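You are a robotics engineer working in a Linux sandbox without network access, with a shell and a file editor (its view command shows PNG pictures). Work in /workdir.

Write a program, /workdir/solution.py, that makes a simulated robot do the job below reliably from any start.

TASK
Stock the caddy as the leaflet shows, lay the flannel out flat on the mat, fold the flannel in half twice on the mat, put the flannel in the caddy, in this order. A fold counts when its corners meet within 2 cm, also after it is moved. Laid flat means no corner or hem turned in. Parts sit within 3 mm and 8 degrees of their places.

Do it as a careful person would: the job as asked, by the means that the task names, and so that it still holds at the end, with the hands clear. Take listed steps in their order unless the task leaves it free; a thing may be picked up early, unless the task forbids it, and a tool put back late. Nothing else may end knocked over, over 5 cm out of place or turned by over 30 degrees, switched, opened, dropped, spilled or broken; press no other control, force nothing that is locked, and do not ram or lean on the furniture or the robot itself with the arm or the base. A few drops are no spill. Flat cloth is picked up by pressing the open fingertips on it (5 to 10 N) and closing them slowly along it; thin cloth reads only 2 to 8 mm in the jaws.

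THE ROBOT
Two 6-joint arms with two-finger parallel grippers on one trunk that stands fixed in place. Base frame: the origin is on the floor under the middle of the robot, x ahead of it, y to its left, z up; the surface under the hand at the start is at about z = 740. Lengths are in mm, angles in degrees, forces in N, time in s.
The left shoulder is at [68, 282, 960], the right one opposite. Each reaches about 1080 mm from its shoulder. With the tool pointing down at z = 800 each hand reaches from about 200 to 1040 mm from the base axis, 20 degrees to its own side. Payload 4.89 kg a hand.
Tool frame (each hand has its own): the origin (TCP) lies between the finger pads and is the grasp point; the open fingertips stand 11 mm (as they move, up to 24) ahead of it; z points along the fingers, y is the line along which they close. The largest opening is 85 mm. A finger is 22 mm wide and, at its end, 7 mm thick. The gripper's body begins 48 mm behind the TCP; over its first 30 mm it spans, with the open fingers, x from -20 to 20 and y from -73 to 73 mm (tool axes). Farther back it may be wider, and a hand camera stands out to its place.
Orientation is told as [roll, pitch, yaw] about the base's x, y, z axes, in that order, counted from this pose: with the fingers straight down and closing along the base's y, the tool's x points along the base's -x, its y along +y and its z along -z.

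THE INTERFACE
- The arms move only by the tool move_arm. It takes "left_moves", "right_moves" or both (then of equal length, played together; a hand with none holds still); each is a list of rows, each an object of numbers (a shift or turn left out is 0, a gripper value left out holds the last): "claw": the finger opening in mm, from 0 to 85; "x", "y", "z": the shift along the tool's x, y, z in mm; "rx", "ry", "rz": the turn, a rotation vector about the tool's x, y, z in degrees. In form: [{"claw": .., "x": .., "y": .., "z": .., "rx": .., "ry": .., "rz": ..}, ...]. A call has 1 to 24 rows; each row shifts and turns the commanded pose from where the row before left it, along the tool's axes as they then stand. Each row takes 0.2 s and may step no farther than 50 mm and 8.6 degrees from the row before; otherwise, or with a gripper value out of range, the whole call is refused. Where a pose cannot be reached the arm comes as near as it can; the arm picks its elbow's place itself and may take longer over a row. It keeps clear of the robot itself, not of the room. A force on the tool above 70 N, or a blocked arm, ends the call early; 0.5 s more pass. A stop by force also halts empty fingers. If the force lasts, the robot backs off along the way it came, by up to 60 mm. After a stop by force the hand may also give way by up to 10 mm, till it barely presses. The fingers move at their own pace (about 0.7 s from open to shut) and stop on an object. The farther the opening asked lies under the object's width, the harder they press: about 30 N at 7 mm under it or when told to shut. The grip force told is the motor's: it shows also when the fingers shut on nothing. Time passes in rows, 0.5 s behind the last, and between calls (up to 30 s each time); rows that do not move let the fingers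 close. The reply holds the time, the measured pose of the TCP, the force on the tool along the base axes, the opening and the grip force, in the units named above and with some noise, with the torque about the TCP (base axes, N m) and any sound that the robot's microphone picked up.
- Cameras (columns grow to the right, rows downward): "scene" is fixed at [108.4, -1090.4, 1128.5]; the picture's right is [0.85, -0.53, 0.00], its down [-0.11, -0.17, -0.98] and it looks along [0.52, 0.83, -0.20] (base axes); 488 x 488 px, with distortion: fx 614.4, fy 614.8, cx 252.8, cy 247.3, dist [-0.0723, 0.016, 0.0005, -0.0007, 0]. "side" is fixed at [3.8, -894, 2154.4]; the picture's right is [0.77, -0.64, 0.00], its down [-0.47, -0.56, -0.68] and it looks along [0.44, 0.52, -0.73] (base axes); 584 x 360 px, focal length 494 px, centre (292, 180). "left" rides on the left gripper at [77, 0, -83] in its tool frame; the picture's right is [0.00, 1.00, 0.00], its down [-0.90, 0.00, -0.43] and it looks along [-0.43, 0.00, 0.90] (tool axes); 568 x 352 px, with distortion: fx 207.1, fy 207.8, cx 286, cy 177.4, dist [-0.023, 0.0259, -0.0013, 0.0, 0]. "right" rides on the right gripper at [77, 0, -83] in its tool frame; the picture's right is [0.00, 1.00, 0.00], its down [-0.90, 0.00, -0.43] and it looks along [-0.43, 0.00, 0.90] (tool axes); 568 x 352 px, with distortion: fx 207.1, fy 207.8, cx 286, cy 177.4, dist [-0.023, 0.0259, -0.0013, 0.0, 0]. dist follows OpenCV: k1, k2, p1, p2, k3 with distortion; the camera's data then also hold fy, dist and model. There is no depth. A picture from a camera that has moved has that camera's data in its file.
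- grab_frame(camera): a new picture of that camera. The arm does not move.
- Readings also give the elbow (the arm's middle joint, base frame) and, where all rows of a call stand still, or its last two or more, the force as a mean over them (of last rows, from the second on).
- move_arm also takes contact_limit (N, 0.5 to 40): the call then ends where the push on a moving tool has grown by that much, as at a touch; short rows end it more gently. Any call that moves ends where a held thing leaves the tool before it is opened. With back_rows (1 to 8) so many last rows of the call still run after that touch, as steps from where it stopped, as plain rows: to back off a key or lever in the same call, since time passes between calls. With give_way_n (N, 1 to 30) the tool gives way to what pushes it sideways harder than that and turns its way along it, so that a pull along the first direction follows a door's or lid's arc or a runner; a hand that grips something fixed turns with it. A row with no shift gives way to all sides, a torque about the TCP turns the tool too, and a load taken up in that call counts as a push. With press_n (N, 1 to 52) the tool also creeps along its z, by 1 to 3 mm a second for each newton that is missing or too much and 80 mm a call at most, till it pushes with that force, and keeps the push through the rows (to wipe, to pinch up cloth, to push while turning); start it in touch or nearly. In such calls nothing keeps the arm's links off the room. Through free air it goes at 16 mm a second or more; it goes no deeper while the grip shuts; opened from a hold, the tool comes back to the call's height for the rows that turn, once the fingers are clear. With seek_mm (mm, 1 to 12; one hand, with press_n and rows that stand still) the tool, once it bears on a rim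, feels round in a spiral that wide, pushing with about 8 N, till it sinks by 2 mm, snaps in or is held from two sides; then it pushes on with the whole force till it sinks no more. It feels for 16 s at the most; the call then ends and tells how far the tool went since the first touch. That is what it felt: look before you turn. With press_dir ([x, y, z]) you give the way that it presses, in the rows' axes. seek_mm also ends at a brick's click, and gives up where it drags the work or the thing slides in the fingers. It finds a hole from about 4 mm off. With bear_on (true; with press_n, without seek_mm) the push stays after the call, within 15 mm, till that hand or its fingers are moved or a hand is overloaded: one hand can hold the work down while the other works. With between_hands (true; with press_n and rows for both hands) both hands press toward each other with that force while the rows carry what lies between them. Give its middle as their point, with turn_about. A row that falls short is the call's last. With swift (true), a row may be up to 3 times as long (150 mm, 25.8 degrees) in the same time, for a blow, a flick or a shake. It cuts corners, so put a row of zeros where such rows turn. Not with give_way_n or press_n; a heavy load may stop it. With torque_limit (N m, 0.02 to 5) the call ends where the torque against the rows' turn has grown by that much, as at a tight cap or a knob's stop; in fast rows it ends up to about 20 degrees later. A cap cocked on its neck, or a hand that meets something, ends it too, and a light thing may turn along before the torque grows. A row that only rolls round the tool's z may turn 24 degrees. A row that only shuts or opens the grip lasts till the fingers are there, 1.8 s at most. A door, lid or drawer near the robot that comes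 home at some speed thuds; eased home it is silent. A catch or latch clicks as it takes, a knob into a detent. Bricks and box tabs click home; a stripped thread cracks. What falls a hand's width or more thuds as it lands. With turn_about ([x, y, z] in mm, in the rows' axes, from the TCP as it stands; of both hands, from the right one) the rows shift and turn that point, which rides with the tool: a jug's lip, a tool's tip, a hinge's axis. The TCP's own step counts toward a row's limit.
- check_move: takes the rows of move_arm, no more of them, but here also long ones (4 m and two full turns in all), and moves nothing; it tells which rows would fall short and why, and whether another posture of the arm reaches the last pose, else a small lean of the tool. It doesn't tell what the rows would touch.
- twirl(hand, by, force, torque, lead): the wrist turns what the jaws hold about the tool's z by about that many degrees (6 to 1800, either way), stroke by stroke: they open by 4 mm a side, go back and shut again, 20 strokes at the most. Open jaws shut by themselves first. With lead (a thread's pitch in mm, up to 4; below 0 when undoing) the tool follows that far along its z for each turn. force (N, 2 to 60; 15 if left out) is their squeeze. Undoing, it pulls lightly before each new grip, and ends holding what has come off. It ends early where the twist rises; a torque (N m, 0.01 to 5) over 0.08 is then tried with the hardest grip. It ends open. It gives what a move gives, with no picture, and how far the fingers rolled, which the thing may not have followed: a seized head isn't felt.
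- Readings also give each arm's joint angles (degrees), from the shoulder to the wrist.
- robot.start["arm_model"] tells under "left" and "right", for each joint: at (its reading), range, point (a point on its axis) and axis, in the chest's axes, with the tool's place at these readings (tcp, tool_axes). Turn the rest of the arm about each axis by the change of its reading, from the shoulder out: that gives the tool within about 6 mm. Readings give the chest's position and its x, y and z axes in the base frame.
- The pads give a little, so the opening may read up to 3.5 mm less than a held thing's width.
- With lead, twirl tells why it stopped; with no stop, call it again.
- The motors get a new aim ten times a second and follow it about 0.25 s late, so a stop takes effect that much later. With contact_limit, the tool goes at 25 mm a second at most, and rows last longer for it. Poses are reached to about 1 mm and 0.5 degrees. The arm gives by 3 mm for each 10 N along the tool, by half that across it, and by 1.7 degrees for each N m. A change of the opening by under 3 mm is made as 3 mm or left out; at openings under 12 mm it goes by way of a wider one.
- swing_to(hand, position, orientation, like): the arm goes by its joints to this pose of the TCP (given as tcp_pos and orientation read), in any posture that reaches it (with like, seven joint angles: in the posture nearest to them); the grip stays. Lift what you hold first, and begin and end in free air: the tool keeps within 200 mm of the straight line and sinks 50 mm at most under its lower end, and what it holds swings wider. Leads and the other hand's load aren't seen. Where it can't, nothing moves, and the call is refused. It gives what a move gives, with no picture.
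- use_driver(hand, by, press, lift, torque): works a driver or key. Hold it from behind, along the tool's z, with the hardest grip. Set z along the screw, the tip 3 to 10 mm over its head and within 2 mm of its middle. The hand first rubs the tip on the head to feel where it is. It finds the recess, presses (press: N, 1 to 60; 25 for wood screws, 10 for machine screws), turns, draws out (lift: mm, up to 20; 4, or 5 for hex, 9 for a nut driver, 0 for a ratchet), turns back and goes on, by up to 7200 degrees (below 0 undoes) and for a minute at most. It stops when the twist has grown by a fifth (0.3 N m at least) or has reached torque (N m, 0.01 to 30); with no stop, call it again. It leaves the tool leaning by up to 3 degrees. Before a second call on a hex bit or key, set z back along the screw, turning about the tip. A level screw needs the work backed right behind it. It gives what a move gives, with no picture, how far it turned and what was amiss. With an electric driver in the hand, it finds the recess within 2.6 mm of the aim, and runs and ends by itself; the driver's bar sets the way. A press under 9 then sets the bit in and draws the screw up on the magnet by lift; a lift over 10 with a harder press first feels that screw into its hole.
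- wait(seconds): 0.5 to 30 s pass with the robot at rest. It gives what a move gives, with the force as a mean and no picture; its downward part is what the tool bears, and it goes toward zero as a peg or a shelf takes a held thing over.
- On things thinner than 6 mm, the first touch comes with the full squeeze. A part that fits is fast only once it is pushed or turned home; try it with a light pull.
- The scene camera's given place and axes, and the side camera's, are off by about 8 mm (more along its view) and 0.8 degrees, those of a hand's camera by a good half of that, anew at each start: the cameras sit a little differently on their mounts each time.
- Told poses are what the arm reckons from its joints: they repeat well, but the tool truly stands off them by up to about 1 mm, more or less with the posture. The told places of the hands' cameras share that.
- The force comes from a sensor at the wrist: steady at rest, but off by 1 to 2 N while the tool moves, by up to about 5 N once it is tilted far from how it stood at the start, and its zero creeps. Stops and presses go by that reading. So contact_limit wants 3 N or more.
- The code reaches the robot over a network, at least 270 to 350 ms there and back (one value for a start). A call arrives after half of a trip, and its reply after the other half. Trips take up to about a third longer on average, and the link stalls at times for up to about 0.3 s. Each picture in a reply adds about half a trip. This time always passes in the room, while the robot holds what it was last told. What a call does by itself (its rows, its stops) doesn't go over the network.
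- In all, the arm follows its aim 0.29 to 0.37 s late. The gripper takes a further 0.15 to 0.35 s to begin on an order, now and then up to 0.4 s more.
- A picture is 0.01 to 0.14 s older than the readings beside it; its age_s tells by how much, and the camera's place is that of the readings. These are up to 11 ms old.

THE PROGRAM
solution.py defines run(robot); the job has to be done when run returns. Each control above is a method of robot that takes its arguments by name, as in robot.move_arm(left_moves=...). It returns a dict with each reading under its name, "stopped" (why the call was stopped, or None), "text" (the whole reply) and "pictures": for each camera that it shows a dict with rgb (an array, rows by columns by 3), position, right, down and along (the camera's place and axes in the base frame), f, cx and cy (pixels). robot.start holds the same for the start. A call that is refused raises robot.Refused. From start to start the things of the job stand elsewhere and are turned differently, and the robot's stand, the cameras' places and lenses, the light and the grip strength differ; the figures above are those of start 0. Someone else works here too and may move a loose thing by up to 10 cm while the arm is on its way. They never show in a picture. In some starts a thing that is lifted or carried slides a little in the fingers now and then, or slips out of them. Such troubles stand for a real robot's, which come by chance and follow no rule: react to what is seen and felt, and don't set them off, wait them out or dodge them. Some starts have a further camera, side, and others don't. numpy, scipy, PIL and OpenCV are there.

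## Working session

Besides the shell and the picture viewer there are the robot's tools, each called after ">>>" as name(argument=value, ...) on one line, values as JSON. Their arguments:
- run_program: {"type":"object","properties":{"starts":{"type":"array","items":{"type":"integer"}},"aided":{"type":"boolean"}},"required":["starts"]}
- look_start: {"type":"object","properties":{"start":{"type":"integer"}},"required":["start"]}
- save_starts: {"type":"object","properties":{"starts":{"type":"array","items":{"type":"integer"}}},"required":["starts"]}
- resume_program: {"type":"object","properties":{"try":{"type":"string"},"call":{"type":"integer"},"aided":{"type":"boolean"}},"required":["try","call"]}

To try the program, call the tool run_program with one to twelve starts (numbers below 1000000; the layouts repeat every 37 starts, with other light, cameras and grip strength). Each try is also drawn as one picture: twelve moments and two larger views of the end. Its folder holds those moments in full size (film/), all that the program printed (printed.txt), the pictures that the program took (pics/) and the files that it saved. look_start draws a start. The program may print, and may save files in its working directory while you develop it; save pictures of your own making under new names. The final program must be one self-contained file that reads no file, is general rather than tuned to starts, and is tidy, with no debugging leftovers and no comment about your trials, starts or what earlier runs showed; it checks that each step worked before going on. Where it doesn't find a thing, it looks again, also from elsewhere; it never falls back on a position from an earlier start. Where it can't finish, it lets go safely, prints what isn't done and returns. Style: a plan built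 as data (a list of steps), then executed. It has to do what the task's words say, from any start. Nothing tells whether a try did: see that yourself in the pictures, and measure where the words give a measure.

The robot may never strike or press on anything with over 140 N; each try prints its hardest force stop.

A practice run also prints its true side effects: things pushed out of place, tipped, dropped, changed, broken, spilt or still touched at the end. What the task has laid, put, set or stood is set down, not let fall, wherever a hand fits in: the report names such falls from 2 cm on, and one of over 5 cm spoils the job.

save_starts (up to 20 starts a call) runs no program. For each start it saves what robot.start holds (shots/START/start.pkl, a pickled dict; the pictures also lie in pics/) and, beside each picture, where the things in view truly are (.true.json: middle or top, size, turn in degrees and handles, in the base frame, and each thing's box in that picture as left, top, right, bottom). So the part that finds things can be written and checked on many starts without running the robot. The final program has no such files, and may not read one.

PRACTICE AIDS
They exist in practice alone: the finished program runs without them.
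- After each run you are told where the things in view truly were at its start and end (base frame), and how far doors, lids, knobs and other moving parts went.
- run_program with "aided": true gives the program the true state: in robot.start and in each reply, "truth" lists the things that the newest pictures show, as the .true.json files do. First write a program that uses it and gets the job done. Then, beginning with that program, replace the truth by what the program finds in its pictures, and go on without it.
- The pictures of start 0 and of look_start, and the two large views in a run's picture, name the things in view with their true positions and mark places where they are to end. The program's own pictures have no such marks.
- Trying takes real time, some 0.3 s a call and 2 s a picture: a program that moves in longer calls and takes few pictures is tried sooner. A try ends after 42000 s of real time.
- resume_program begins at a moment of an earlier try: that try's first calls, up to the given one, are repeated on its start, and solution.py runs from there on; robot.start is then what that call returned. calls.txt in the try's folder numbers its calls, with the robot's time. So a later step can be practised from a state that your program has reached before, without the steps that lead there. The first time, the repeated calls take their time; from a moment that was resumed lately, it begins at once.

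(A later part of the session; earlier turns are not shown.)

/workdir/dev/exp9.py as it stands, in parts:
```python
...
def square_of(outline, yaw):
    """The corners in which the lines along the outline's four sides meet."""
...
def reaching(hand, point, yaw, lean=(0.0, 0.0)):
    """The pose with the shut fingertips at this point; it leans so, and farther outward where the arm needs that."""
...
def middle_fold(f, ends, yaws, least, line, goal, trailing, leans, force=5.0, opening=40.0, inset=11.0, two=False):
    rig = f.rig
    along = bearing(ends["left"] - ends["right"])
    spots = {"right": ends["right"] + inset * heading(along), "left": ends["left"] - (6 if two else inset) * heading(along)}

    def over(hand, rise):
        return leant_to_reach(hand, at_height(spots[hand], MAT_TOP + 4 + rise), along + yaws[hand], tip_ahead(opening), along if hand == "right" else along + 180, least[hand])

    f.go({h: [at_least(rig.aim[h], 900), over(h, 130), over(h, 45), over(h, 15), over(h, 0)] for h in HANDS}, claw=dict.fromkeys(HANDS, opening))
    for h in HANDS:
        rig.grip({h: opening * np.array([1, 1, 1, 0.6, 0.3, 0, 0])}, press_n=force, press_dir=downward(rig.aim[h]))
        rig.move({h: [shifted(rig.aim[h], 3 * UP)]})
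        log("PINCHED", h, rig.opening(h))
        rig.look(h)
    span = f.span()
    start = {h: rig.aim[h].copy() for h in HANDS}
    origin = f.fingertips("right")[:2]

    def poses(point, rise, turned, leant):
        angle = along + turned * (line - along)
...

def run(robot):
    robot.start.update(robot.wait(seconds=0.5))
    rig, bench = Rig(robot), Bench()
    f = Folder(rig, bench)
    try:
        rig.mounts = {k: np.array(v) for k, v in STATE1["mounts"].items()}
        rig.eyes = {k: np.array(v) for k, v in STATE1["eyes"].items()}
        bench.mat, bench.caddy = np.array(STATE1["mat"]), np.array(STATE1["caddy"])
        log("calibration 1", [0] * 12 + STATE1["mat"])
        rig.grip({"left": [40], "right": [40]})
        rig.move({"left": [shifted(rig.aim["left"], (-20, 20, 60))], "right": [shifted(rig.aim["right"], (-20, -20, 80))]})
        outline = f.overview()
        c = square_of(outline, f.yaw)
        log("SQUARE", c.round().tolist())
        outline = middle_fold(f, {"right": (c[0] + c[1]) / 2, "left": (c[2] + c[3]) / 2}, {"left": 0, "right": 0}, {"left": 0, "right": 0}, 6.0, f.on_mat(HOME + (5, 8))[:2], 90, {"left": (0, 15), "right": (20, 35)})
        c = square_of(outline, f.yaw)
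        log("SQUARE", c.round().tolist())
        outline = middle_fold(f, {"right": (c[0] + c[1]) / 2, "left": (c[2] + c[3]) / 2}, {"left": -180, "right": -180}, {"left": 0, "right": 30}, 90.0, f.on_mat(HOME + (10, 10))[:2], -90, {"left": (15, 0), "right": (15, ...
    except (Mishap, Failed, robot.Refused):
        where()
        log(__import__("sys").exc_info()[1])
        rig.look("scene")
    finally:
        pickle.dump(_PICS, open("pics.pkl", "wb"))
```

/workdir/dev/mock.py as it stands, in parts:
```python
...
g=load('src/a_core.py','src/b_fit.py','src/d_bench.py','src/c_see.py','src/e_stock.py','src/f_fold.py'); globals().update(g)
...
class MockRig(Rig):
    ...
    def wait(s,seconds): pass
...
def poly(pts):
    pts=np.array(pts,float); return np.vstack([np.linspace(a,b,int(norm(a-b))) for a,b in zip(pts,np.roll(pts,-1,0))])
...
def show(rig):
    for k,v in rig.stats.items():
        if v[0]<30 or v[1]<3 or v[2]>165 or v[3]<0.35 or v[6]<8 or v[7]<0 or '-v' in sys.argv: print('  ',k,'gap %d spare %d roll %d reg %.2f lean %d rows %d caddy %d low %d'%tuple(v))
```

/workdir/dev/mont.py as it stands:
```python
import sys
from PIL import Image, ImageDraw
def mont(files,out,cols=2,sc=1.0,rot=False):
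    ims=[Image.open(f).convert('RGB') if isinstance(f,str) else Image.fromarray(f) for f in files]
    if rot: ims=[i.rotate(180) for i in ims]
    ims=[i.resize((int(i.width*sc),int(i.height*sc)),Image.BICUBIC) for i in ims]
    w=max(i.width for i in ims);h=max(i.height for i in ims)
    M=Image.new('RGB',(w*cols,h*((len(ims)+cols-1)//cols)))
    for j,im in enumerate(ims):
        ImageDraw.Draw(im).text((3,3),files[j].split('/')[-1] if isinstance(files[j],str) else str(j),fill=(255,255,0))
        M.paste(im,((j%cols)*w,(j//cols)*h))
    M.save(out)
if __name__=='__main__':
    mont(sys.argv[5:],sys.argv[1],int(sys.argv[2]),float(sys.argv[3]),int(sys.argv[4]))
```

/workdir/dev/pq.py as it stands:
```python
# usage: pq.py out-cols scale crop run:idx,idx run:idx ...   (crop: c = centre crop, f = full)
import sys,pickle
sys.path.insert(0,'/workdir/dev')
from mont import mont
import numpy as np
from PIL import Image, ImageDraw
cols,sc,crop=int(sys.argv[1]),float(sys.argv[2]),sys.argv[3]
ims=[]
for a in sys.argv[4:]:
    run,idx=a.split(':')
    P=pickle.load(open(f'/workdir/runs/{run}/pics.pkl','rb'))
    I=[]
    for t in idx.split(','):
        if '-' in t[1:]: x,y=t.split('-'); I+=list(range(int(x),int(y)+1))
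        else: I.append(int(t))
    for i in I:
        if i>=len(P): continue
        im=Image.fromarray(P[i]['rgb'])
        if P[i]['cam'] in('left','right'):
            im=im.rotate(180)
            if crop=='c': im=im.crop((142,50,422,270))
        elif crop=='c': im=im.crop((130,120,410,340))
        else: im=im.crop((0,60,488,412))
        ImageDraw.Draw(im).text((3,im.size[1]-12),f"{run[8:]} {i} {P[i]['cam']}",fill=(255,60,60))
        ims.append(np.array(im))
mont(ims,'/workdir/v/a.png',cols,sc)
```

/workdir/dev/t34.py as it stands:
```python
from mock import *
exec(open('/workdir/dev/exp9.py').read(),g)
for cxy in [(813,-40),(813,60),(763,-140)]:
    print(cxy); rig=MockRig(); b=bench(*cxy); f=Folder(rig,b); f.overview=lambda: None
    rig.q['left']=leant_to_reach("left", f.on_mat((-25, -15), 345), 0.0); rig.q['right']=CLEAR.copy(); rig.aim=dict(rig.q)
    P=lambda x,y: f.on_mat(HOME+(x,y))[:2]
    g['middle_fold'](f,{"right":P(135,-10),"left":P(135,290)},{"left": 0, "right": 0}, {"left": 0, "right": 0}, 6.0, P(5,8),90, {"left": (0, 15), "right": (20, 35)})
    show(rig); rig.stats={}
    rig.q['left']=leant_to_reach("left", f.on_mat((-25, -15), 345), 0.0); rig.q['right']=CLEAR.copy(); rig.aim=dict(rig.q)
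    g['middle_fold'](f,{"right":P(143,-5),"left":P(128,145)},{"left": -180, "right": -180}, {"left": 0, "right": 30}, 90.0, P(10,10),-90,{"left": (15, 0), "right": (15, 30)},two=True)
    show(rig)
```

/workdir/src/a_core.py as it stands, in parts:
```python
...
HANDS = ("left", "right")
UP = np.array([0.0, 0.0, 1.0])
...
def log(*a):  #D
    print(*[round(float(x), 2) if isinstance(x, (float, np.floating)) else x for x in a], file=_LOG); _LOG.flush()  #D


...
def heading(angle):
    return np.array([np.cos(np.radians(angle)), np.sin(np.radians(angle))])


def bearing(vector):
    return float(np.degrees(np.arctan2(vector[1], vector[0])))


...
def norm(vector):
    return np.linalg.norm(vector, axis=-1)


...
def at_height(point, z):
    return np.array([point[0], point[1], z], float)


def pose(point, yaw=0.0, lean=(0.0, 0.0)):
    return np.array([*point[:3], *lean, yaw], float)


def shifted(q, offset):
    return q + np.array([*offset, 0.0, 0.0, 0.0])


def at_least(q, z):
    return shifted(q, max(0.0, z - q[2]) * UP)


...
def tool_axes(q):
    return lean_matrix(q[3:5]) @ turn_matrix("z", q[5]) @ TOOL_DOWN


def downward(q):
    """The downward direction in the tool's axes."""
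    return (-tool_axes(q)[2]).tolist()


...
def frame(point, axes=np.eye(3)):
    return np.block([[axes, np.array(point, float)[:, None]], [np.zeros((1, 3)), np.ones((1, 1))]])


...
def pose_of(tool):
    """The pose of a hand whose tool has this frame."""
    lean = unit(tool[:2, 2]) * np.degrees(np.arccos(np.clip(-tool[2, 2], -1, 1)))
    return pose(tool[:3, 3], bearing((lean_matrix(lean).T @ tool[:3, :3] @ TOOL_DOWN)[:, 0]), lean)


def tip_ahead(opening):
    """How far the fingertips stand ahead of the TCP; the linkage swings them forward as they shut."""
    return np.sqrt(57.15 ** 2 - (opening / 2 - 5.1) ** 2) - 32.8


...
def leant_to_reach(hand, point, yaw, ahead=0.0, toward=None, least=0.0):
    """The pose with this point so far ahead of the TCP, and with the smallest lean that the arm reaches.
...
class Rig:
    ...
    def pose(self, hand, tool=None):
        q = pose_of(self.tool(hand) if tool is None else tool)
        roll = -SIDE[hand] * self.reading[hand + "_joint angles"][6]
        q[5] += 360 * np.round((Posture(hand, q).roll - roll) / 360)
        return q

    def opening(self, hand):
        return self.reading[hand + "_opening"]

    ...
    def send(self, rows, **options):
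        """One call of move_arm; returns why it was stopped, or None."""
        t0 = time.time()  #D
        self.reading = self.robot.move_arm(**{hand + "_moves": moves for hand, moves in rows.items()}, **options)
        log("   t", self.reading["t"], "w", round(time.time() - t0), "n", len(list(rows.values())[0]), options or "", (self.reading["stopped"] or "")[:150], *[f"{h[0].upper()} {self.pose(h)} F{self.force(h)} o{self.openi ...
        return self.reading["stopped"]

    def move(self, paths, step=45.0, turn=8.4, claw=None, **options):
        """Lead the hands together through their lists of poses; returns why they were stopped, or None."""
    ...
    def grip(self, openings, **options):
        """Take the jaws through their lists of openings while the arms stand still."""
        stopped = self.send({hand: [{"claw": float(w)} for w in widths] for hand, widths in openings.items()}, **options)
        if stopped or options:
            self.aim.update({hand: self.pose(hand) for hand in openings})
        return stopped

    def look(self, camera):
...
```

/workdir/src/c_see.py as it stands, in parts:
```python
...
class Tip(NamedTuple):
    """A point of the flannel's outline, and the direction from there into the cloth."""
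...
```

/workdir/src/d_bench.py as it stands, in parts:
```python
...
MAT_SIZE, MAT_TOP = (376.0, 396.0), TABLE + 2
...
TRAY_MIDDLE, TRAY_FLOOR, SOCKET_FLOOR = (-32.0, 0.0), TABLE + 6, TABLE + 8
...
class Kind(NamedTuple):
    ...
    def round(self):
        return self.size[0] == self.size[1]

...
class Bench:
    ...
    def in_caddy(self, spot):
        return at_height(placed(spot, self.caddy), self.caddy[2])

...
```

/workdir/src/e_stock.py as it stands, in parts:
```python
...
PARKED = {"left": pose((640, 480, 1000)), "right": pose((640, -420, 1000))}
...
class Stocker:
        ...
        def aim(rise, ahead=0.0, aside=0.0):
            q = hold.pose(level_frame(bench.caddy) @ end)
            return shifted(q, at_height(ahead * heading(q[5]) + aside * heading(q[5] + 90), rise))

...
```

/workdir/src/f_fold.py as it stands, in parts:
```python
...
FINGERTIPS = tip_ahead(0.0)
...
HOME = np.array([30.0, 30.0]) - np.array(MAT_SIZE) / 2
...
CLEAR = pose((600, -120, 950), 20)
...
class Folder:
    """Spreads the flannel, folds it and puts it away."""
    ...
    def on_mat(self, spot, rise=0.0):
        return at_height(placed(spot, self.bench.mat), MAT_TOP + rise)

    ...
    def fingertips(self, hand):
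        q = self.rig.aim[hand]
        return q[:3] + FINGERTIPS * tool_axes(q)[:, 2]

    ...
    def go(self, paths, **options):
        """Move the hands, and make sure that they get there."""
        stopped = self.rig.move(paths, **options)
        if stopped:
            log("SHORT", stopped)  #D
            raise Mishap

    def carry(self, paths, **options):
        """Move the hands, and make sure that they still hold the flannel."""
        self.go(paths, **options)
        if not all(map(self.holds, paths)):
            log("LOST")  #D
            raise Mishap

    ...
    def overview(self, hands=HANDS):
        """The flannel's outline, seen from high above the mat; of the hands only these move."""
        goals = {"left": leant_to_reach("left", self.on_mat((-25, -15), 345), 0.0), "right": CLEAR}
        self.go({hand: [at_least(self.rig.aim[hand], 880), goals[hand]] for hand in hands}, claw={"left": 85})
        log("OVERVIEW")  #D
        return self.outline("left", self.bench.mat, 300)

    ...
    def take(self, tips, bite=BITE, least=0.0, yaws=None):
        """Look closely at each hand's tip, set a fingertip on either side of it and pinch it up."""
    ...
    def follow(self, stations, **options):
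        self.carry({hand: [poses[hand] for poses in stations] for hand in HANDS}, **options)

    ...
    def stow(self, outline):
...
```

View /workdir/v/a.png

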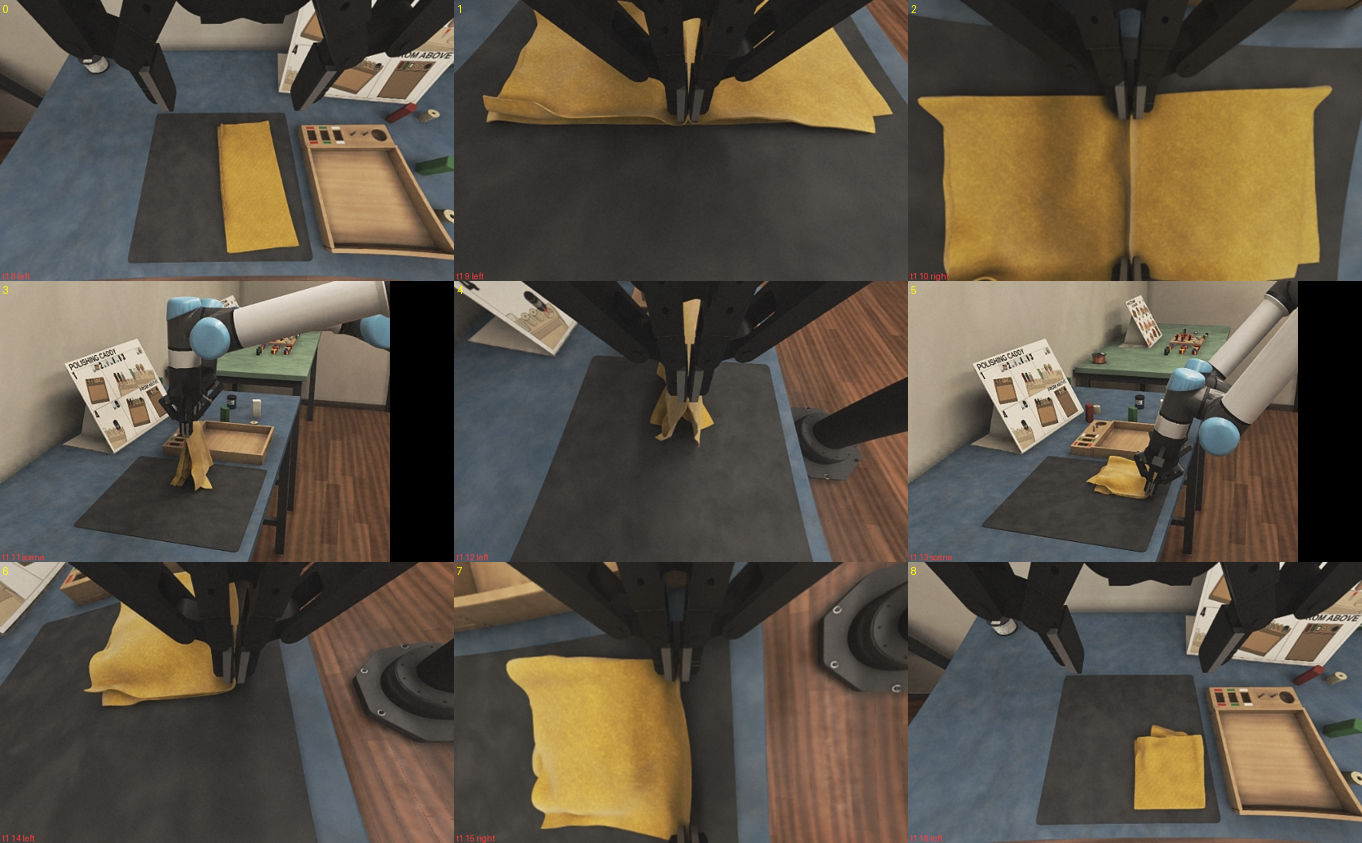

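```bash
cd /workdir; grep -B1 -A1 "press_n" runs/026_start1/log.txt | grep '^   t' | cut -c1-220 | sed "s/'press_dir[^}]*}//"
```

```text
   t 119.6 w 11 n 17   L [782.8 431.4 768.6  -0.1   0.1  92. ] F[ 0.1  0.7 -0.3] o40.0 g0.1 R [794.4 135.  767.4  -0.    3.8  91.9] F[ 0.2 -0.3  0.6] o40.0 g0.1
   t 128.0 w 76 n 7 {'press_n': 5.0,   L [783.3 431.1 767.5  -0.2   0.1  92. ] F[-0.4  0.5  5.2] o4.3 g3.7
   t 129.9 w 15 n 1   L [782.9 431.1 768.2  -0.3   0.1  92. ] F[ 0.1  0.4 -1. ] o2.5 g30.0
   t 138.7 w 89 n 7 {'press_n': 5.0,   R [794.1 135.  767.8  -0.2   3.9  91.8] F[-0.4 -0.5  4.5] o2.8 g6.9
   t 139.9 w 13 n 1   R [793.9 134.9 767.9  -0.3   3.8  91.8] F[-0.1  0.2  1.2] o2.8 g6.8
   t 167.7 w 13 n 21   L [818.1 296.5 768.3  -0.2   0.2 -85.8] F[ 0.3  0.2 -0.6] o40.0 g0.1 R [827.8 150.3 767.5  -2.3  29.6 -85.8] F[ 0.2 -0.9  5.5] o40.9 g0.0
   t 176.1 w 127 n 7 {'press_n': 10.0,   L [818.5 296.1 768.2  -0.    0.2 -85.9] F[-2.6 -1.1 11.1] o3.7 g4.1
   t 177.9 w 30 n 1   L [818.4 296.1 768.4  -0.1   0.2 -85.9] F[-1.6  0.7  5.1] o2.5 g29.6
   t 186.2 w 111 n 7 {'press_n': 10.0,   R [827.5 150.3 768.7  -2.1  30.  -86. ] F[-1.9 -1.7  9.3] o4.0 g4.8
   t 187.4 w 18 n 1   R [827.4 150.3 768.7  -2.   30.1 -86. ] F[-1.  -1.3  5.5] o4.0 g5.6
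```

```bash
cd /workdir; python3 - <<'E'
s=open('dev/exp9.py').read()
s=s.replace('''ends["left"] - (6 if two else inset) * heading(along)}''','''ends["left"] - (15 if two else inset) * heading(along)}''')
s=s.replace('''    def over(hand, rise):
''','''    def over(hand, rise):
        if two and hand == "left":
            return pose(at_height(spots[hand], MAT_TOP + 4 + rise + tip_ahead(opening)), along - 90, -2 * heading(along))
''')
s=s.replace('''        rig.grip({h: opening * np.array([1, 1, 1, 0.6, 0.3, 0, 0])}, press_n=force, press_dir=downward(rig.aim[h]))
''','''        if two and h == "left":
            rig.send({h: [{"claw": w, "y": y} for w, y in ((40, 0), (40, 0), (40, 0), (30, -3.5), (20, -3.5), (10, -3.5), (0, -3.5), (0, 0), (0, 0))]}, press_n=7.0)
            rig.aim[h] = rig.pose(h)
        else:
            rig.grip({h: opening * np.array([1, 1, 1, 0.6, 0.3, 0, 0])}, press_n=force, press_dir=downward(rig.aim[h]))
''')
s=s.replace('{"left": 0, "right": 30}','{"left": 0, "right": 35}').replace('{"left": (15, 0), "right": (15, 30)}, force=10.0','{"left": (15, -8), "right": (15, 32)}, force=7.0')
s=s.replace('''    except (Mishap''','''        c = square_of(outline, f.yaw)
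        log("SQUARE", c.round().tolist())
        stow(f, c)
    except (Mishap''')
s=s.replace('''def run(robot)''','''def stow(f, c):
    rig, bench = f.rig, f.bench
    f.go({"right": [PARKED["right"]]})
    f.take({"left": Tip(c[2], f.yaw + 225)}, bite=24.0)
    yaw = rig.aim["left"][5]

    def over_tray(ahead, rise):
        return reaching("left", at_height(bench.in_caddy(TRAY_MIDDLE + ahead * heading(45)), TRAY_FLOOR + rise), yaw)

    here = f.fingertips("left")
    f.carry({"left": [reaching("left", here + way, yaw) for way in ((-25, -25, 100), (-60, -60, 240))] + [over_tray(-100, 240)] * 4}, step=25)
    rig.look("scene")
    f.carry({"left": [over_tray(-100, 200), over_tray(-40, 160), over_tray(40, 70), over_tray(75, 12)]}, step=20)
    rig.look("left")
    rig.grip({"left": [30]})
    f.go({"left": [over_tray(75, 80), over_tray(30, 220)]}, claw={"left": 30})
    rig.grip({"left": [85]})
    log("STOWED")
    rig.look("left")


def run(robot)''')
open('dev/exp9.py','w').write(s)
s=open('dev/t34.py').read().replace('"right": 30}','"right": 35}').replace('{"left": (15, 0), "right": (15, 30)}','{"left": (15, -8), "right": (15, 32)}')
s+='''    rig.stats={}; rig.q['left']=leant_to_reach("left", f.on_mat((-25, -15), 345), 0.0); rig.q['right']=CLEAR.copy(); rig.aim=dict(rig.q)
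    f.outline=lambda h,spot,half: poly([P(0,0),P(150,0),P(150,150),P(0,150)]); g['stow'](f,[0,0,P(150,150)]); show(rig)
'''
open('dev/t34.py','w').write(s)
E
(cd dev; python t34.py -v); dev/build.sh src/a_core.py src/b_fit.py src/d_bench.py src/c_see.py src/e_stock.py src/f_fold.py dev/exp9.py
```

```text
(813, -40)
    gap 70 spare 10 roll 80 reg 0.96 lean 40 rows 77 caddy 15 low 0
    gap 41 spare 37 roll 122 reg 0.83 lean 35 rows 73 caddy 20 low -3
    gap 161 spare 17 roll 75 reg 1.00 lean 0 rows 59 caddy 21 low 16
   take gap 451 spare 71 roll 46 reg 1.00 lean 0 rows 20 caddy 98 low -2
(813, 60)
    gap 40 spare 11 roll 72 reg 0.85 lean 40 rows 78 caddy 15 low -3
    gap 45 spare 10 roll 128 reg 0.71 lean 46 rows 74 caddy 10 low -5
    gap 261 spare 61 roll 68 reg 1.00 lean 0 rows 59 caddy 21 low 16
   take gap 452 spare 81 roll 38 reg 1.00 lean 0 rows 20 caddy 98 low -2
(763, -140)
    gap 106 spare 11 roll 87 reg 0.95 lean 40 rows 76 caddy 15 low 2
    gap 41 spare 93 roll 116 reg 0.82 lean 35 rows 73 caddy 20 low -3
    gap 64 spare 12 roll 82 reg 1.00 lean 2 rows 59 caddy 21 low 16
   take gap 439 spare 93 roll 54 reg 1.00 lean 0 rows 20 caddy 98 low -2
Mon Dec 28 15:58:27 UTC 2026
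```

>>> resume_program(try="007_start1", call=51, aided=true)

```text
start 1: the program ran to its end; ended at 243 s after 59 calls; force stops 0; side effects: none; picture: runs/027_start1/film.png
truly, at the start (base frame, mm): red compound stick middle [997.0, -211.0, 771.0], turned 40.0 degrees; green compound stick middle [843.0, -218.0, 771.0], turned 55.0 degrees; white compound stick middle [751.0, -326.0, 771.0], turned 105.0 degrees; felt drum middle [999.0, -302.0, 754.0], turned 20.0 degrees; felt drum middle [736.0, -191.0, 754.0], turned 3.0 degrees; polish pot middle [859.0, -400.0, 764.0], turned 156.0 degrees; flannel middle [847.0, 331.0, 765.0], its own corners [[851.0, 435.0, 763.0], [825.0, 343.0, 743.0], [818.0, 210.0, 743.0], [904.0, 341.0, 743.0]], 18% lying open; mat top [833.0, 305.0, 742.0], turned -90.0 degrees; caddy top [781.0, -40.0, 746.0], turned -90.0 degrees
truly, at the end (base frame, mm): red compound stick middle [997.0, -211.0, 771.0], turned 40.0 degrees; green compound stick middle [843.0, -218.0, 771.0], turned 55.0 degrees; white compound stick middle [751.0, -326.0, 771.0], turned 105.0 degrees; felt drum middle [999.0, -302.0, 754.0], turned 20.0 degrees; felt drum middle [736.0, -191.0, 754.0], turned 3.0 degrees; polish pot middle [859.0, -400.0, 764.0], turned 156.0 degrees; flannel middle [743.0, -45.0, 760.0], its own corners [[748.0, 7.0, 747.0], [824.0, 20.0, 747.0], [849.0, 39.0, 749.0], [792.0, -149.0, 768.0]], 26% lying open; mat top [833.0, 305.0, 742.0], turned -90.0 degrees; caddy top [781.0, -40.0, 746.0], turned -90.0 degrees; polishing caddy middle [813.0, -40.0, 764.0], turned -90.0 degrees; caddy leaflet middle [1171.0, -107.0, 873.0], turned -98.0 degrees
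```

```bash
cd /workdir; grep -v '^   t ' runs/027_start1/log.txt | cut -c1-120 | tail -22; python dev/pq.py 4 0.66 f 027_start1:9,11-14,16-22
```

```text
OVERVIEW
   pic 8 left [[661, 290, 744], [971, 299, 764], [972, 315, 743], [659, 287, 743]] 764.0 0.5
SQUARE [[672.0, 135.0], [985.0, 164.0], [972.0, 310.0], [657.0, 293.0]]
PINCHED left 8.7
   pic 9 left [[667, 292, 747], [971, 299, 760], [967, 316, 743], [665, 289, 743]] 770.0 0.47
PINCHED right 4.0
   pic 10 right [[667, 283, 745], [969, 286, 759], [968, 307, 743], [666, 283, 743]] 769.0 0.46
   pic 11 scene [[730, 278, 801], [884, 251, 790], [870, 254, 743], [765, 241, 743]] 923.0 0.14
   pic 12 left [[730, 277, 800], [886, 251, 791], [870, 254, 743], [765, 241, 743]] 923.0 0.14
   pic 13 scene [[749, 264, 743], [828, 262, 771], [859, 233, 743], [782, 234, 743]] 780.0 0.25
   pic 14 left [[749, 264, 743], [828, 262, 771], [859, 233, 743], [782, 234, 743]] 780.0 0.25
   pic 15 right [[749, 264, 743], [828, 262, 771], [859, 233, 743], [782, 234, 743]] 780.0 0.25
OVERVIEW
   pic 16 left [[747, 265, 743], [817, 270, 765], [858, 232, 743], [782, 234, 743]] 773.0 0.27
SQUARE [[675.0, 131.0], [803.0, 106.0], [870.0, 263.0], [643.0, 279.0]]
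   pic 17 left [[747, 265, 743], [817, 270, 765], [858, 232, 743], [782, 234, 743]] 773.0 0.27
PINCH left [869.5 262.8] [849.  238.4] 224.86 0.0
   pic 18 left [[747, 265, 743], [837, 239, 762], [851, 239, 753], [782, 234, 743]] 774.0 0.24
   pic 19 scene [[744, 2, 747], [694, -86, 965], [727, -94, 991], [795, -148, 771]] 1004.0 0.21
   pic 20 left [[748, 7, 747], [823, 20, 747], [851, 28, 763], [792, -149, 768]] 796.0 0.25
STOWED
   pic 21 left [[748, 7, 747], [824, 20, 747], [849, 39, 749], [792, -149, 768]] 796.0 0.26
```

View /workdir/v/a.png

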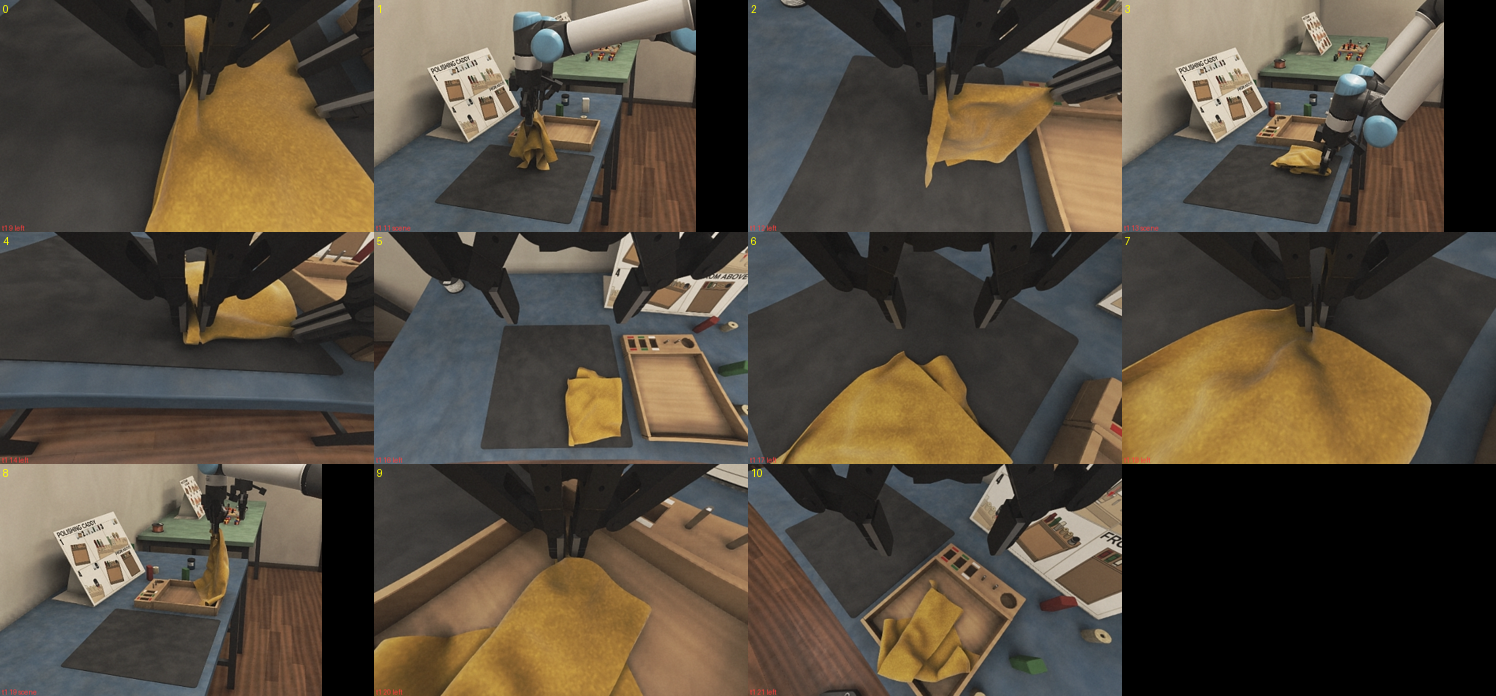

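```bash
cd /workdir; sed -n '66,80p' runs/027_start1/calls.txt | cut -c1-110; python3 - <<'E'
s=open('dev/exp9.py').read()
a=s.index('def run(robot)')
s=s[:a]+'''def zip_fold(f, c):
    rig = f.rig
    closed, loose = (c[0] + c[1]) / 2, (c[2] + c[3]) / 2
    along = bearing(c[1] - c[0]) + 90
    width = norm(loose - closed)

    def at(s, rise):
        return pose(at_height(closed + s * heading(along), floor + rise), along - 180)

    floor = MAT_TOP + 4 + tip_ahead(44)
    f.go({"left": [at(11, 130), at(11, 20), at(11, 0)]}, claw={"left": 44})
    rig.grip({"left": [44, 44, 44, 26, 13, 0, 0]}, press_n=6.0)
    floor = rig.aim["left"][2]
    log("PINCHED", rig.opening("left"), floor)
    rig.look("left")
    for s in (48, 85, width - 30):
        rig.move({"left": [at(norm(rig.aim["left"][:2] - closed), 3)] * 3}, claw={"left": 44})
        rig.move({"left": [at(s, 3)]}, step=15)
        rig.look("left")
        rig.grip({"left": [26, 13, 0, 0]})
        log("ZIP", s, rig.opening("left"))
        rig.look("left")

    def right(rise):
        return leant_to_reach("right", at_height(closed + 14 * heading(along), MAT_TOP + 10 + rise), along - 180, FINGERTIPS, along, 35)

    f.go({"right": [at_least(rig.aim["right"], 900), right(130), right(30), right(0)]}, claw={"right": 44})
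    rig.look("right")
    rig.grip({"right": [26, 13, 0, 0]})
    log("PINCHED", rig.opening("right"))
    span, origin = f.span(), f.fingertips("right")[:2]
    leans = {"left": (15, -8), "right": (15, 32)}
    start = {h: rig.aim[h].copy() for h in HANDS}

    def poses(point, rise, leant=1):
        return {h: reaching(h, at_height(point + (h == "left") * span * heading(along), MAT_TOP + rise), start[h][5], (1 - leant) * start[h][3:5] + leant * np.array(leans[h])) for h in HANDS}

    f.follow([poses(origin, 80, 0), poses(origin, 160, 0)], step=25)
    rig.look("scene"); rig.look("left")
    u, goal = heading(along - 90), f.on_mat(HOME + (10, 10))[:2]
    f.follow([poses(goal + 170 * u, 150)], step=25)
    f.follow([poses(goal + 125 * u, 110), poses(goal + 60 * u, 55), poses(goal, 12)], step=20)
    rig.look("left")
    rig.grip(dict.fromkeys(HANDS, [16]))
    way = [poses(goal - 20 * u, rise) for rise in (11, 60, 140)]
    f.go({h: [w[h] for w in way] for h in HANDS}, step=20)
    return f.overview()


'''+s[a:]
a=s.index('        rig.grip({"left": [40], "right": [40]})'); b=s.index('    except (Mishap')
s=s[:a]+'''        outline = f.overview()
        c = square_of(outline, f.yaw)
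        log("SQUARE", c.round().tolist())
        outline = zip_fold(f, c)
'''+s[b:]
open('dev/exp10.py','w').write(s)
E
dev/build.sh src/a_core.py src/b_fit.py src/d_bench.py src/c_see.py src/e_stock.py src/f_fold.py dev/exp10.py
```

```text
66 143.8 s grab_frame
67 147.8 s move_arm
68 151.4 s move_arm
69 151.8 s grab_frame
70 152.3 s grab_frame
71 152.8 s grab_frame
72 154.6 s move_arm
73 157.5 s move_arm
74 161.0 s move_arm
75 161.4 s grab_frame
76 168.6 s move_arm
77 172.1 s move_arm
78 173.3 s move_arm
79 173.6 s grab_frame
80 182.0 s move_arm
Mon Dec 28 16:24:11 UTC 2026
```

>>> resume_program(try="027_start1", call=74, aided=true)

```text
start 1: the program ran to its end; ended at 231 s after 26 calls; force stops 0; side effects: pk flannel is still touched; picture: runs/028_start1/film.png
truly, at the start (base frame, mm): red compound stick middle [997.0, -211.0, 771.0], turned 40.0 degrees; green compound stick middle [843.0, -218.0, 771.0], turned 55.0 degrees; white compound stick middle [751.0, -326.0, 771.0], turned 105.0 degrees; felt drum middle [999.0, -302.0, 754.0], turned 20.0 degrees; felt drum middle [736.0, -191.0, 754.0], turned 3.0 degrees; polish pot middle [859.0, -400.0, 764.0], turned 156.0 degrees; flannel middle [847.0, 331.0, 765.0], its own corners [[851.0, 435.0, 763.0], [825.0, 343.0, 743.0], [818.0, 210.0, 743.0], [904.0, 341.0, 743.0]], 18% lying open; mat top [833.0, 305.0, 742.0], turned -90.0 degrees; caddy top [781.0, -40.0, 746.0], turned -90.0 degrees
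truly, at the end (base frame, mm): red compound stick middle [997.0, -211.0, 771.0], turned 40.0 degrees; green compound stick middle [843.0, -218.0, 771.0], turned 55.0 degrees; white compound stick middle [751.0, -326.0, 771.0], turned 105.0 degrees; felt drum middle [999.0, -302.0, 754.0], turned 20.0 degrees; felt drum middle [736.0, -191.0, 754.0], turned 3.0 degrees; polish pot middle [859.0, -400.0, 764.0], turned 156.0 degrees; flannel middle [811.0, 287.0, 842.0], its own corners [[783.0, 347.0, 773.0], [858.0, 309.0, 764.0], [822.0, 331.0, 751.0], [812.0, 329.0, 760.0]], 10% lying open; mat top [833.0, 305.0, 742.0], turned -90.0 degrees; caddy top [781.0, -40.0, 746.0], turned -90.0 degrees; polishing caddy middle [813.0, -40.0, 764.0], turned -90.0 degrees; caddy leaflet middle [1171.0, -107.0, 873.0], turned -98.0 degrees
```

```bash
cd /workdir; grep -v '^   t ' runs/028_start1/log.txt | cut -c1-120 | tail -24; python dev/pq.py 4 1.2 c 028_start1:1-12
```

```text
calibration 1 [0, 0, 0, 0, 0, 0, 0, 0, 0, 0, 0, 0, 831.4643269681391, 303.7782325728117, -0.13887292517053487]
OVERVIEW
   pic 0 left [[661, 290, 744], [971, 299, 764], [972, 315, 743], [659, 287, 743]] 764.0 0.5
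SQUARE [[672.0, 135.0], [987.0, 163.0], [974.0, 311.0], [658.0, 293.0]]
PINCHED 7.1 767.9
   pic 1 left [[669, 279, 745], [965, 287, 764], [972, 310, 743], [659, 281, 743]] 764.0 0.49
   pic 2 left [[664, 282, 745], [968, 288, 763], [972, 310, 743], [659, 281, 743]] 771.0 0.44
ZIP 48 3.1
   pic 3 left [[664, 277, 745], [967, 286, 763], [972, 309, 743], [659, 278, 743]] 788.0 0.4
   pic 4 left [[662, 281, 745], [967, 286, 763], [972, 309, 743], [660, 278, 743]] 775.0 0.37
ZIP 85 4.0
   pic 5 left [[666, 277, 744], [966, 284, 762], [972, 308, 743], [663, 273, 743]] 779.0 0.36
   pic 6 left [[666, 279, 744], [965, 286, 763], [973, 307, 743], [663, 273, 743]] 771.0 0.29
ZIP 123.33 6.8
   pic 7 left [[676, 289, 743], [958, 291, 764], [969, 306, 743], [672, 279, 743]] 776.0 0.29
   pic 8 right [[676, 289, 743], [958, 291, 764], [969, 306, 743], [672, 279, 743]] 776.0 0.29
PINCHED 0.0
LOST
MISHAP run:1736 < zip_fold:1712 < follow:1371 < carry:1279

   pic 9 scene [[778, 346, 774], [854, 310, 764], [817, 332, 751], [800, 332, 760]] 926.0 0.1
```

View /workdir/v/a.png

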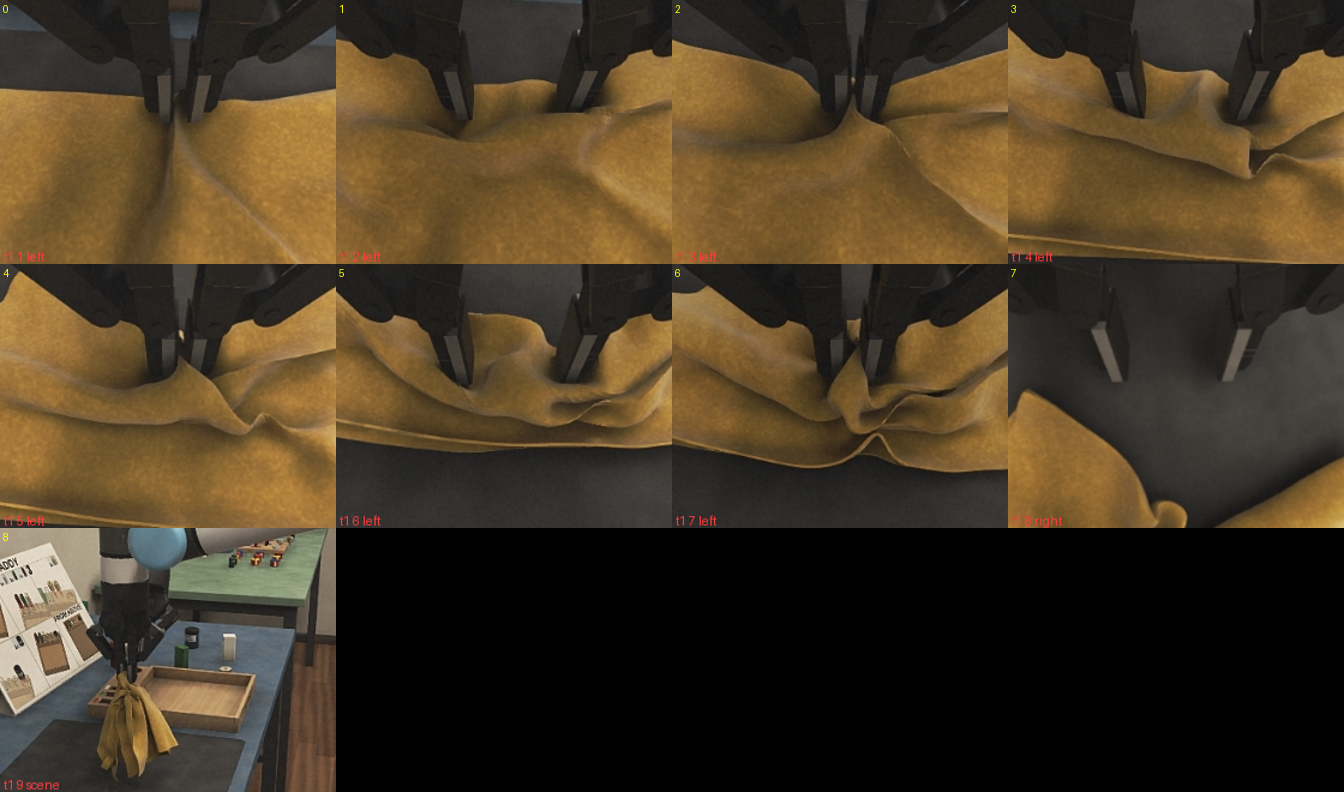

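```bash
cd /workdir; python3 - <<'E'
s=open('dev/exp10.py').read()
a=s.index('    def at(s, rise):'); b=s.index('    span, origin = f.span(), f.fingertips("right")[:2]\n    leans = {"left": (15, -8)')
s=s[:a]+'''    def at(s, rise, lean=15):
        return leant_to_reach("left", at_height(closed + s * heading(along), MAT_TOP + 4 + rise), along - 180, FINGERTIPS, along + 180, lean)

    def right(rise):
        return leant_to_reach("right", at_height(closed + 12 * heading(along), MAT_TOP + 8 + rise), along - 180, tip_ahead(66), along, 35)

    f.go({"right": [at_least(rig.aim["right"], 900), right(130), right(30), right(0)], "left": [at(220, 150, 0)] * 2 + [at(190, 15, 0)] * 2}, claw={"right": 66, "left": 56})
    rig.grip({"right": [66, 66, 66, 40, 20, 0, 0]}, press_n=6.0, press_dir=downward(rig.aim["right"]))
    log("PINCHED", rig.opening("right"))
    rig.look("left")
    f.carry({"right": [shifted(rig.aim["right"], 25 * UP)]}, step=10)
    rig.look("left")
    f.go({"left": [at(190, 70, 0), at(S, 70), at(S, 20), at(S, 4)]}, step=25)
    rig.look("left")
    rig.grip({"left": [40, 25, 13, 0, 0]})
    rig.robot.wait(seconds=0.5)
    rig.look("left")
    log("ZIP", rig.opening("left"))
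'''+s[b:]
s=s.replace('def zip_fold','S = 105\n\n\ndef zip_fold').replace('leans = {"left": (15, -8), "right": (15, 32)}','leans = {"left": (15, -10), "right": (15, 35)}')
s=s.replace('''    span, origin = f.span(), f.fingertips("right")[:2]\n    leans =''','''    span, origin = f.span(), f.fingertips("right")[:2]\n    log("SPAN", span)\n    leans =''')
open('dev/exp10.py','w').write(s)
E
cat > dev/t36.py <<'E'
from mock import *
exec(open('/workdir/dev/exp10.py').read(),g)
for cxy in [(813,-40),(813,60)]:
    print(cxy); rig=MockRig(); b=bench(*cxy); f=Folder(rig,b); f.overview=lambda: None
    rig.q['left']=leant_to_reach("left", f.on_mat((-25, -15), 345), 0.0); rig.q['right']=CLEAR.copy(); rig.aim=dict(rig.q)
    P=lambda x,y: f.on_mat(HOME+(x,y))[:2]
    g['zip_fold'](f,np.array([P(-2,-2),P(311,26),P(298,175),P(-16,156)])); show(rig)
E
(cd dev; python t36.py -v); dev/build.sh src/a_core.py src/b_fit.py src/d_bench.py src/c_see.py src/e_stock.py src/f_fold.py dev/exp10.py
```

```text
(813, -40)
    gap 39 spare 19 roll 117 reg 0.83 lean 38 rows 91 caddy 22 low -4
(813, 60)
    gap 37 spare -160 roll 183 reg 0.38 lean 126 rows 123 caddy -29 low -209
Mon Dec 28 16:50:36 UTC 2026
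```

>>> resume_program(try="027_start1", call=74, aided=true)

```text
start 1: the program ran to its end; ended at 226 s after 24 calls; force stops 0; side effects: none; picture: runs/029_start1/film.png
truly, at the start (base frame, mm): red compound stick middle [997.0, -211.0, 771.0], turned 40.0 degrees; green compound stick middle [843.0, -218.0, 771.0], turned 55.0 degrees; white compound stick middle [751.0, -326.0, 771.0], turned 105.0 degrees; felt drum middle [999.0, -302.0, 754.0], turned 20.0 degrees; felt drum middle [736.0, -191.0, 754.0], turned 3.0 degrees; polish pot middle [859.0, -400.0, 764.0], turned 156.0 degrees; flannel middle [847.0, 331.0, 765.0], its own corners [[851.0, 435.0, 763.0], [825.0, 343.0, 743.0], [818.0, 210.0, 743.0], [904.0, 341.0, 743.0]], 18% lying open; mat top [833.0, 305.0, 742.0], turned -90.0 degrees; caddy top [781.0, -40.0, 746.0], turned -90.0 degrees
truly, at the end (base frame, mm): red compound stick middle [997.0, -211.0, 771.0], turned 40.0 degrees; green compound stick middle [843.0, -218.0, 771.0], turned 55.0 degrees; white compound stick middle [751.0, -326.0, 771.0], turned 105.0 degrees; felt drum middle [999.0, -302.0, 754.0], turned 20.0 degrees; felt drum middle [736.0, -191.0, 754.0], turned 3.0 degrees; polish pot middle [859.0, -400.0, 764.0], turned 156.0 degrees; flannel middle [736.0, 213.0, 750.0], its own corners [[780.0, 285.0, 743.0], [801.0, 279.0, 765.0], [831.0, 274.0, 743.0], [803.0, 282.0, 743.0]], 26% lying open; mat top [833.0, 305.0, 742.0], turned -90.0 degrees; caddy top [781.0, -40.0, 746.0], turned -90.0 degrees; polishing caddy middle [813.0, -40.0, 764.0], turned -90.0 degrees
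```

```bash
cd /workdir; grep -v '^   t ' runs/029_start1/log.txt | cut -c1-120 | tail -16; python dev/pq.py 4 1.2 c 029_start1:1-8
```

```text
calibration 1 [0, 0, 0, 0, 0, 0, 0, 0, 0, 0, 0, 0, 831.4643269681391, 303.7782325728117, -0.13887292517053487]
OVERVIEW
   pic 0 left [[661, 290, 744], [971, 299, 764], [972, 315, 743], [659, 287, 743]] 764.0 0.5
SQUARE [[672.0, 135.0], [985.0, 163.0], [974.0, 310.0], [658.0, 292.0]]
PINCHED 4.0
   pic 1 left [[666, 271, 745], [965, 274, 763], [971, 298, 743], [663, 269, 743]] 766.0 0.46
   pic 2 left [[669, 268, 745], [963, 275, 764], [970, 298, 743], [666, 267, 743]] 787.0 0.45
   pic 3 left [[670, 268, 745], [963, 275, 764], [970, 298, 743], [666, 266, 743]] 787.0 0.45
   pic 4 left [[685, 276, 744], [944, 285, 766], [970, 298, 743], [680, 273, 743]] 787.0 0.43
ZIP 4.0
SPAN 92.0
   pic 5 scene [[800, 282, 772], [844, 265, 774], [842, 282, 743], [807, 276, 763]] 920.0 0.08
   pic 6 left [[799, 282, 772], [844, 264, 774], [842, 282, 743], [809, 276, 762]] 920.0 0.08
   pic 7 left [[779, 285, 743], [802, 278, 767], [831, 274, 743], [802, 282, 743]] 771.0 0.24
OVERVIEW
   pic 8 left [[780, 285, 743], [801, 279, 765], [831, 274, 743], [803, 282, 743]] 765.0 0.26
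```

View /workdir/v/a.png

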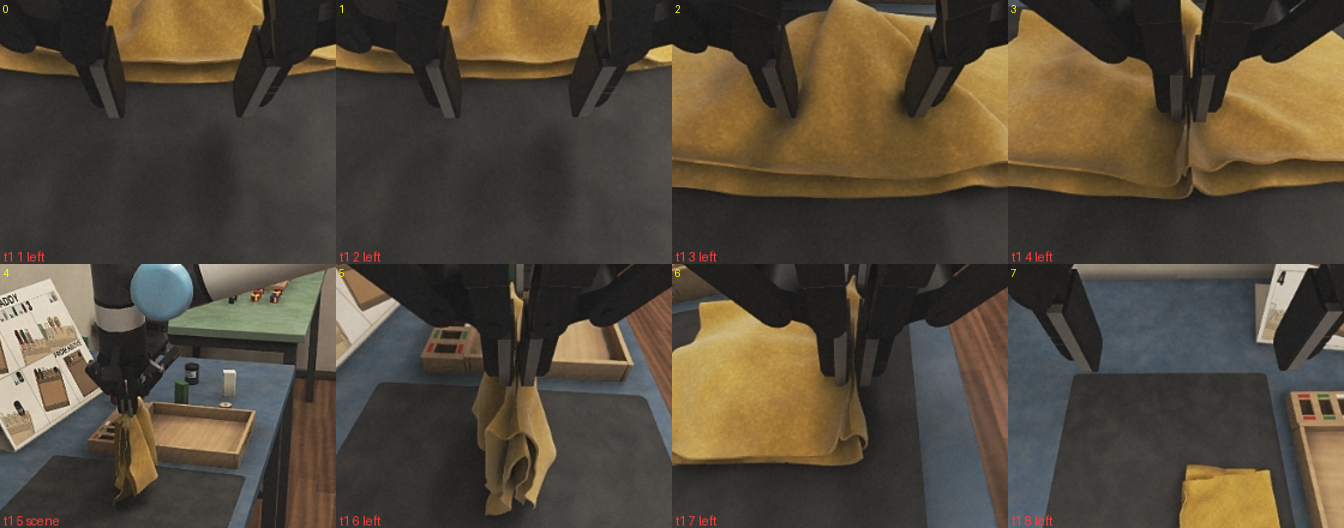

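```bash
cd /workdir; python3 - <<'E'
s=open('dev/exp10.py').read()
s=s.replace("tip_ahead(66)","tip_ahead(50)").replace('claw={"right": 66, "left": 56}','claw={"right": 50, "left": 85}').replace("[66, 66, 66, 40, 20, 0, 0]","[50, 50, 50, 30, 15, 0, 0]").replace("[at(190, 15, 0)]","[at(150, 40, 0)]")
a=s.index('    f.carry({"right": [shifted(rig.aim["right"], 25 * UP)]}'); b=s.index('    rig.robot.wait(seconds=0.5)\n    rig.look("left")\n    log("ZIP"')
s=s[:a]+'''    base = rig.aim["right"].copy()
    for h, back in ((35, 4), (70, 12)):
        f.carry({"right": [shifted(base, (*(back * heading(along)), h))]}, step=10)
        rig.look("left")
    rig.look("scene")
    f.go({"left": [at(150, 70, 0), at(135, 70, 25), at(115, 25, 25), at(105, 7, 25)]}, step=25, claw={"left": 40})
    rig.look("left")
    rig.grip({"left": [25, 13, 0, 0]})
'''+s[b:]
s=s.replace('''    span, origin = f.span(), f.fingertips("right")[:2]\n    log''','''    span, origin = f.span() - 4, f.fingertips("right")[:2]\n    log''')
s=s.replace('leans = {"left": (15, -10), "right": (15, 35)}','leans = {"left": (0, -8), "right": (0, 38)}')
s=s.replace('''    def poses(point, rise, leant=1):
        return {h: reaching(h, at_height(point + (h == "left") * span * heading(along), MAT_TOP + rise), start[h][5], (1 - leant) * start[h][3:5] + leant * np.array(leans[h])) for h in HANDS}

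    f.follow([poses(origin, 80, 0), poses(origin, 160, 0)], step=25)''','''    def poses(point, rise, pitch=0):
        out = {}
        for h in HANDS:
            axes = Rotation.from_rotvec(-pitch * at_height(heading(along), 0), degrees=True).as_matrix() @ tool_axes(pose((0, 0, 0), start[h][5], leans[h]))
            out[h] = pose_of(frame(at_height(point + (h == "left") * span * heading(along), MAT_TOP + rise) - FINGERTIPS * axes[:, 2], axes))
        return out

    f.follow([poses(origin, 80), poses(origin, 165)], step=25)''')
s=s.replace('''poses(goal + 125 * u, 110), poses(goal + 60 * u, 55), poses(goal, 12)]''','''poses(goal + 125 * u, 110, 10), poses(goal + 60 * u, 55, 35), poses(goal, 14, 50)]''').replace("poses(goal - 20 * u, rise) for rise in (11, 60, 140)","poses(goal - 25 * u, rise, pitch) for rise, pitch in ((20, 50), (60, 40), (140, 10))")
s=s.replace('f.on_mat(HOME + (10, 10))[:2]\n    f.follow([poses(goal + 170 * u, 150)]','f.on_mat(HOME + (5, 25))[:2]\n    f.follow([poses(goal + 170 * u, 155)]')
open('dev/exp10.py','w').write(s)
E
(cd dev; python t36.py -v); dev/build.sh src/a_core.py src/b_fit.py src/d_bench.py src/c_see.py src/e_stock.py src/f_fold.py dev/exp10.py
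```

```text
(813, -40)
    gap 50 spare 14 roll 114 reg 0.82 lean 62 rows 92 caddy 21 low -11
(813, 60)
    gap 50 spare -39 roll 133 reg 0.38 lean 73 rows 102 caddy -11 low -41
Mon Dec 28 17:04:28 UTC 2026
```

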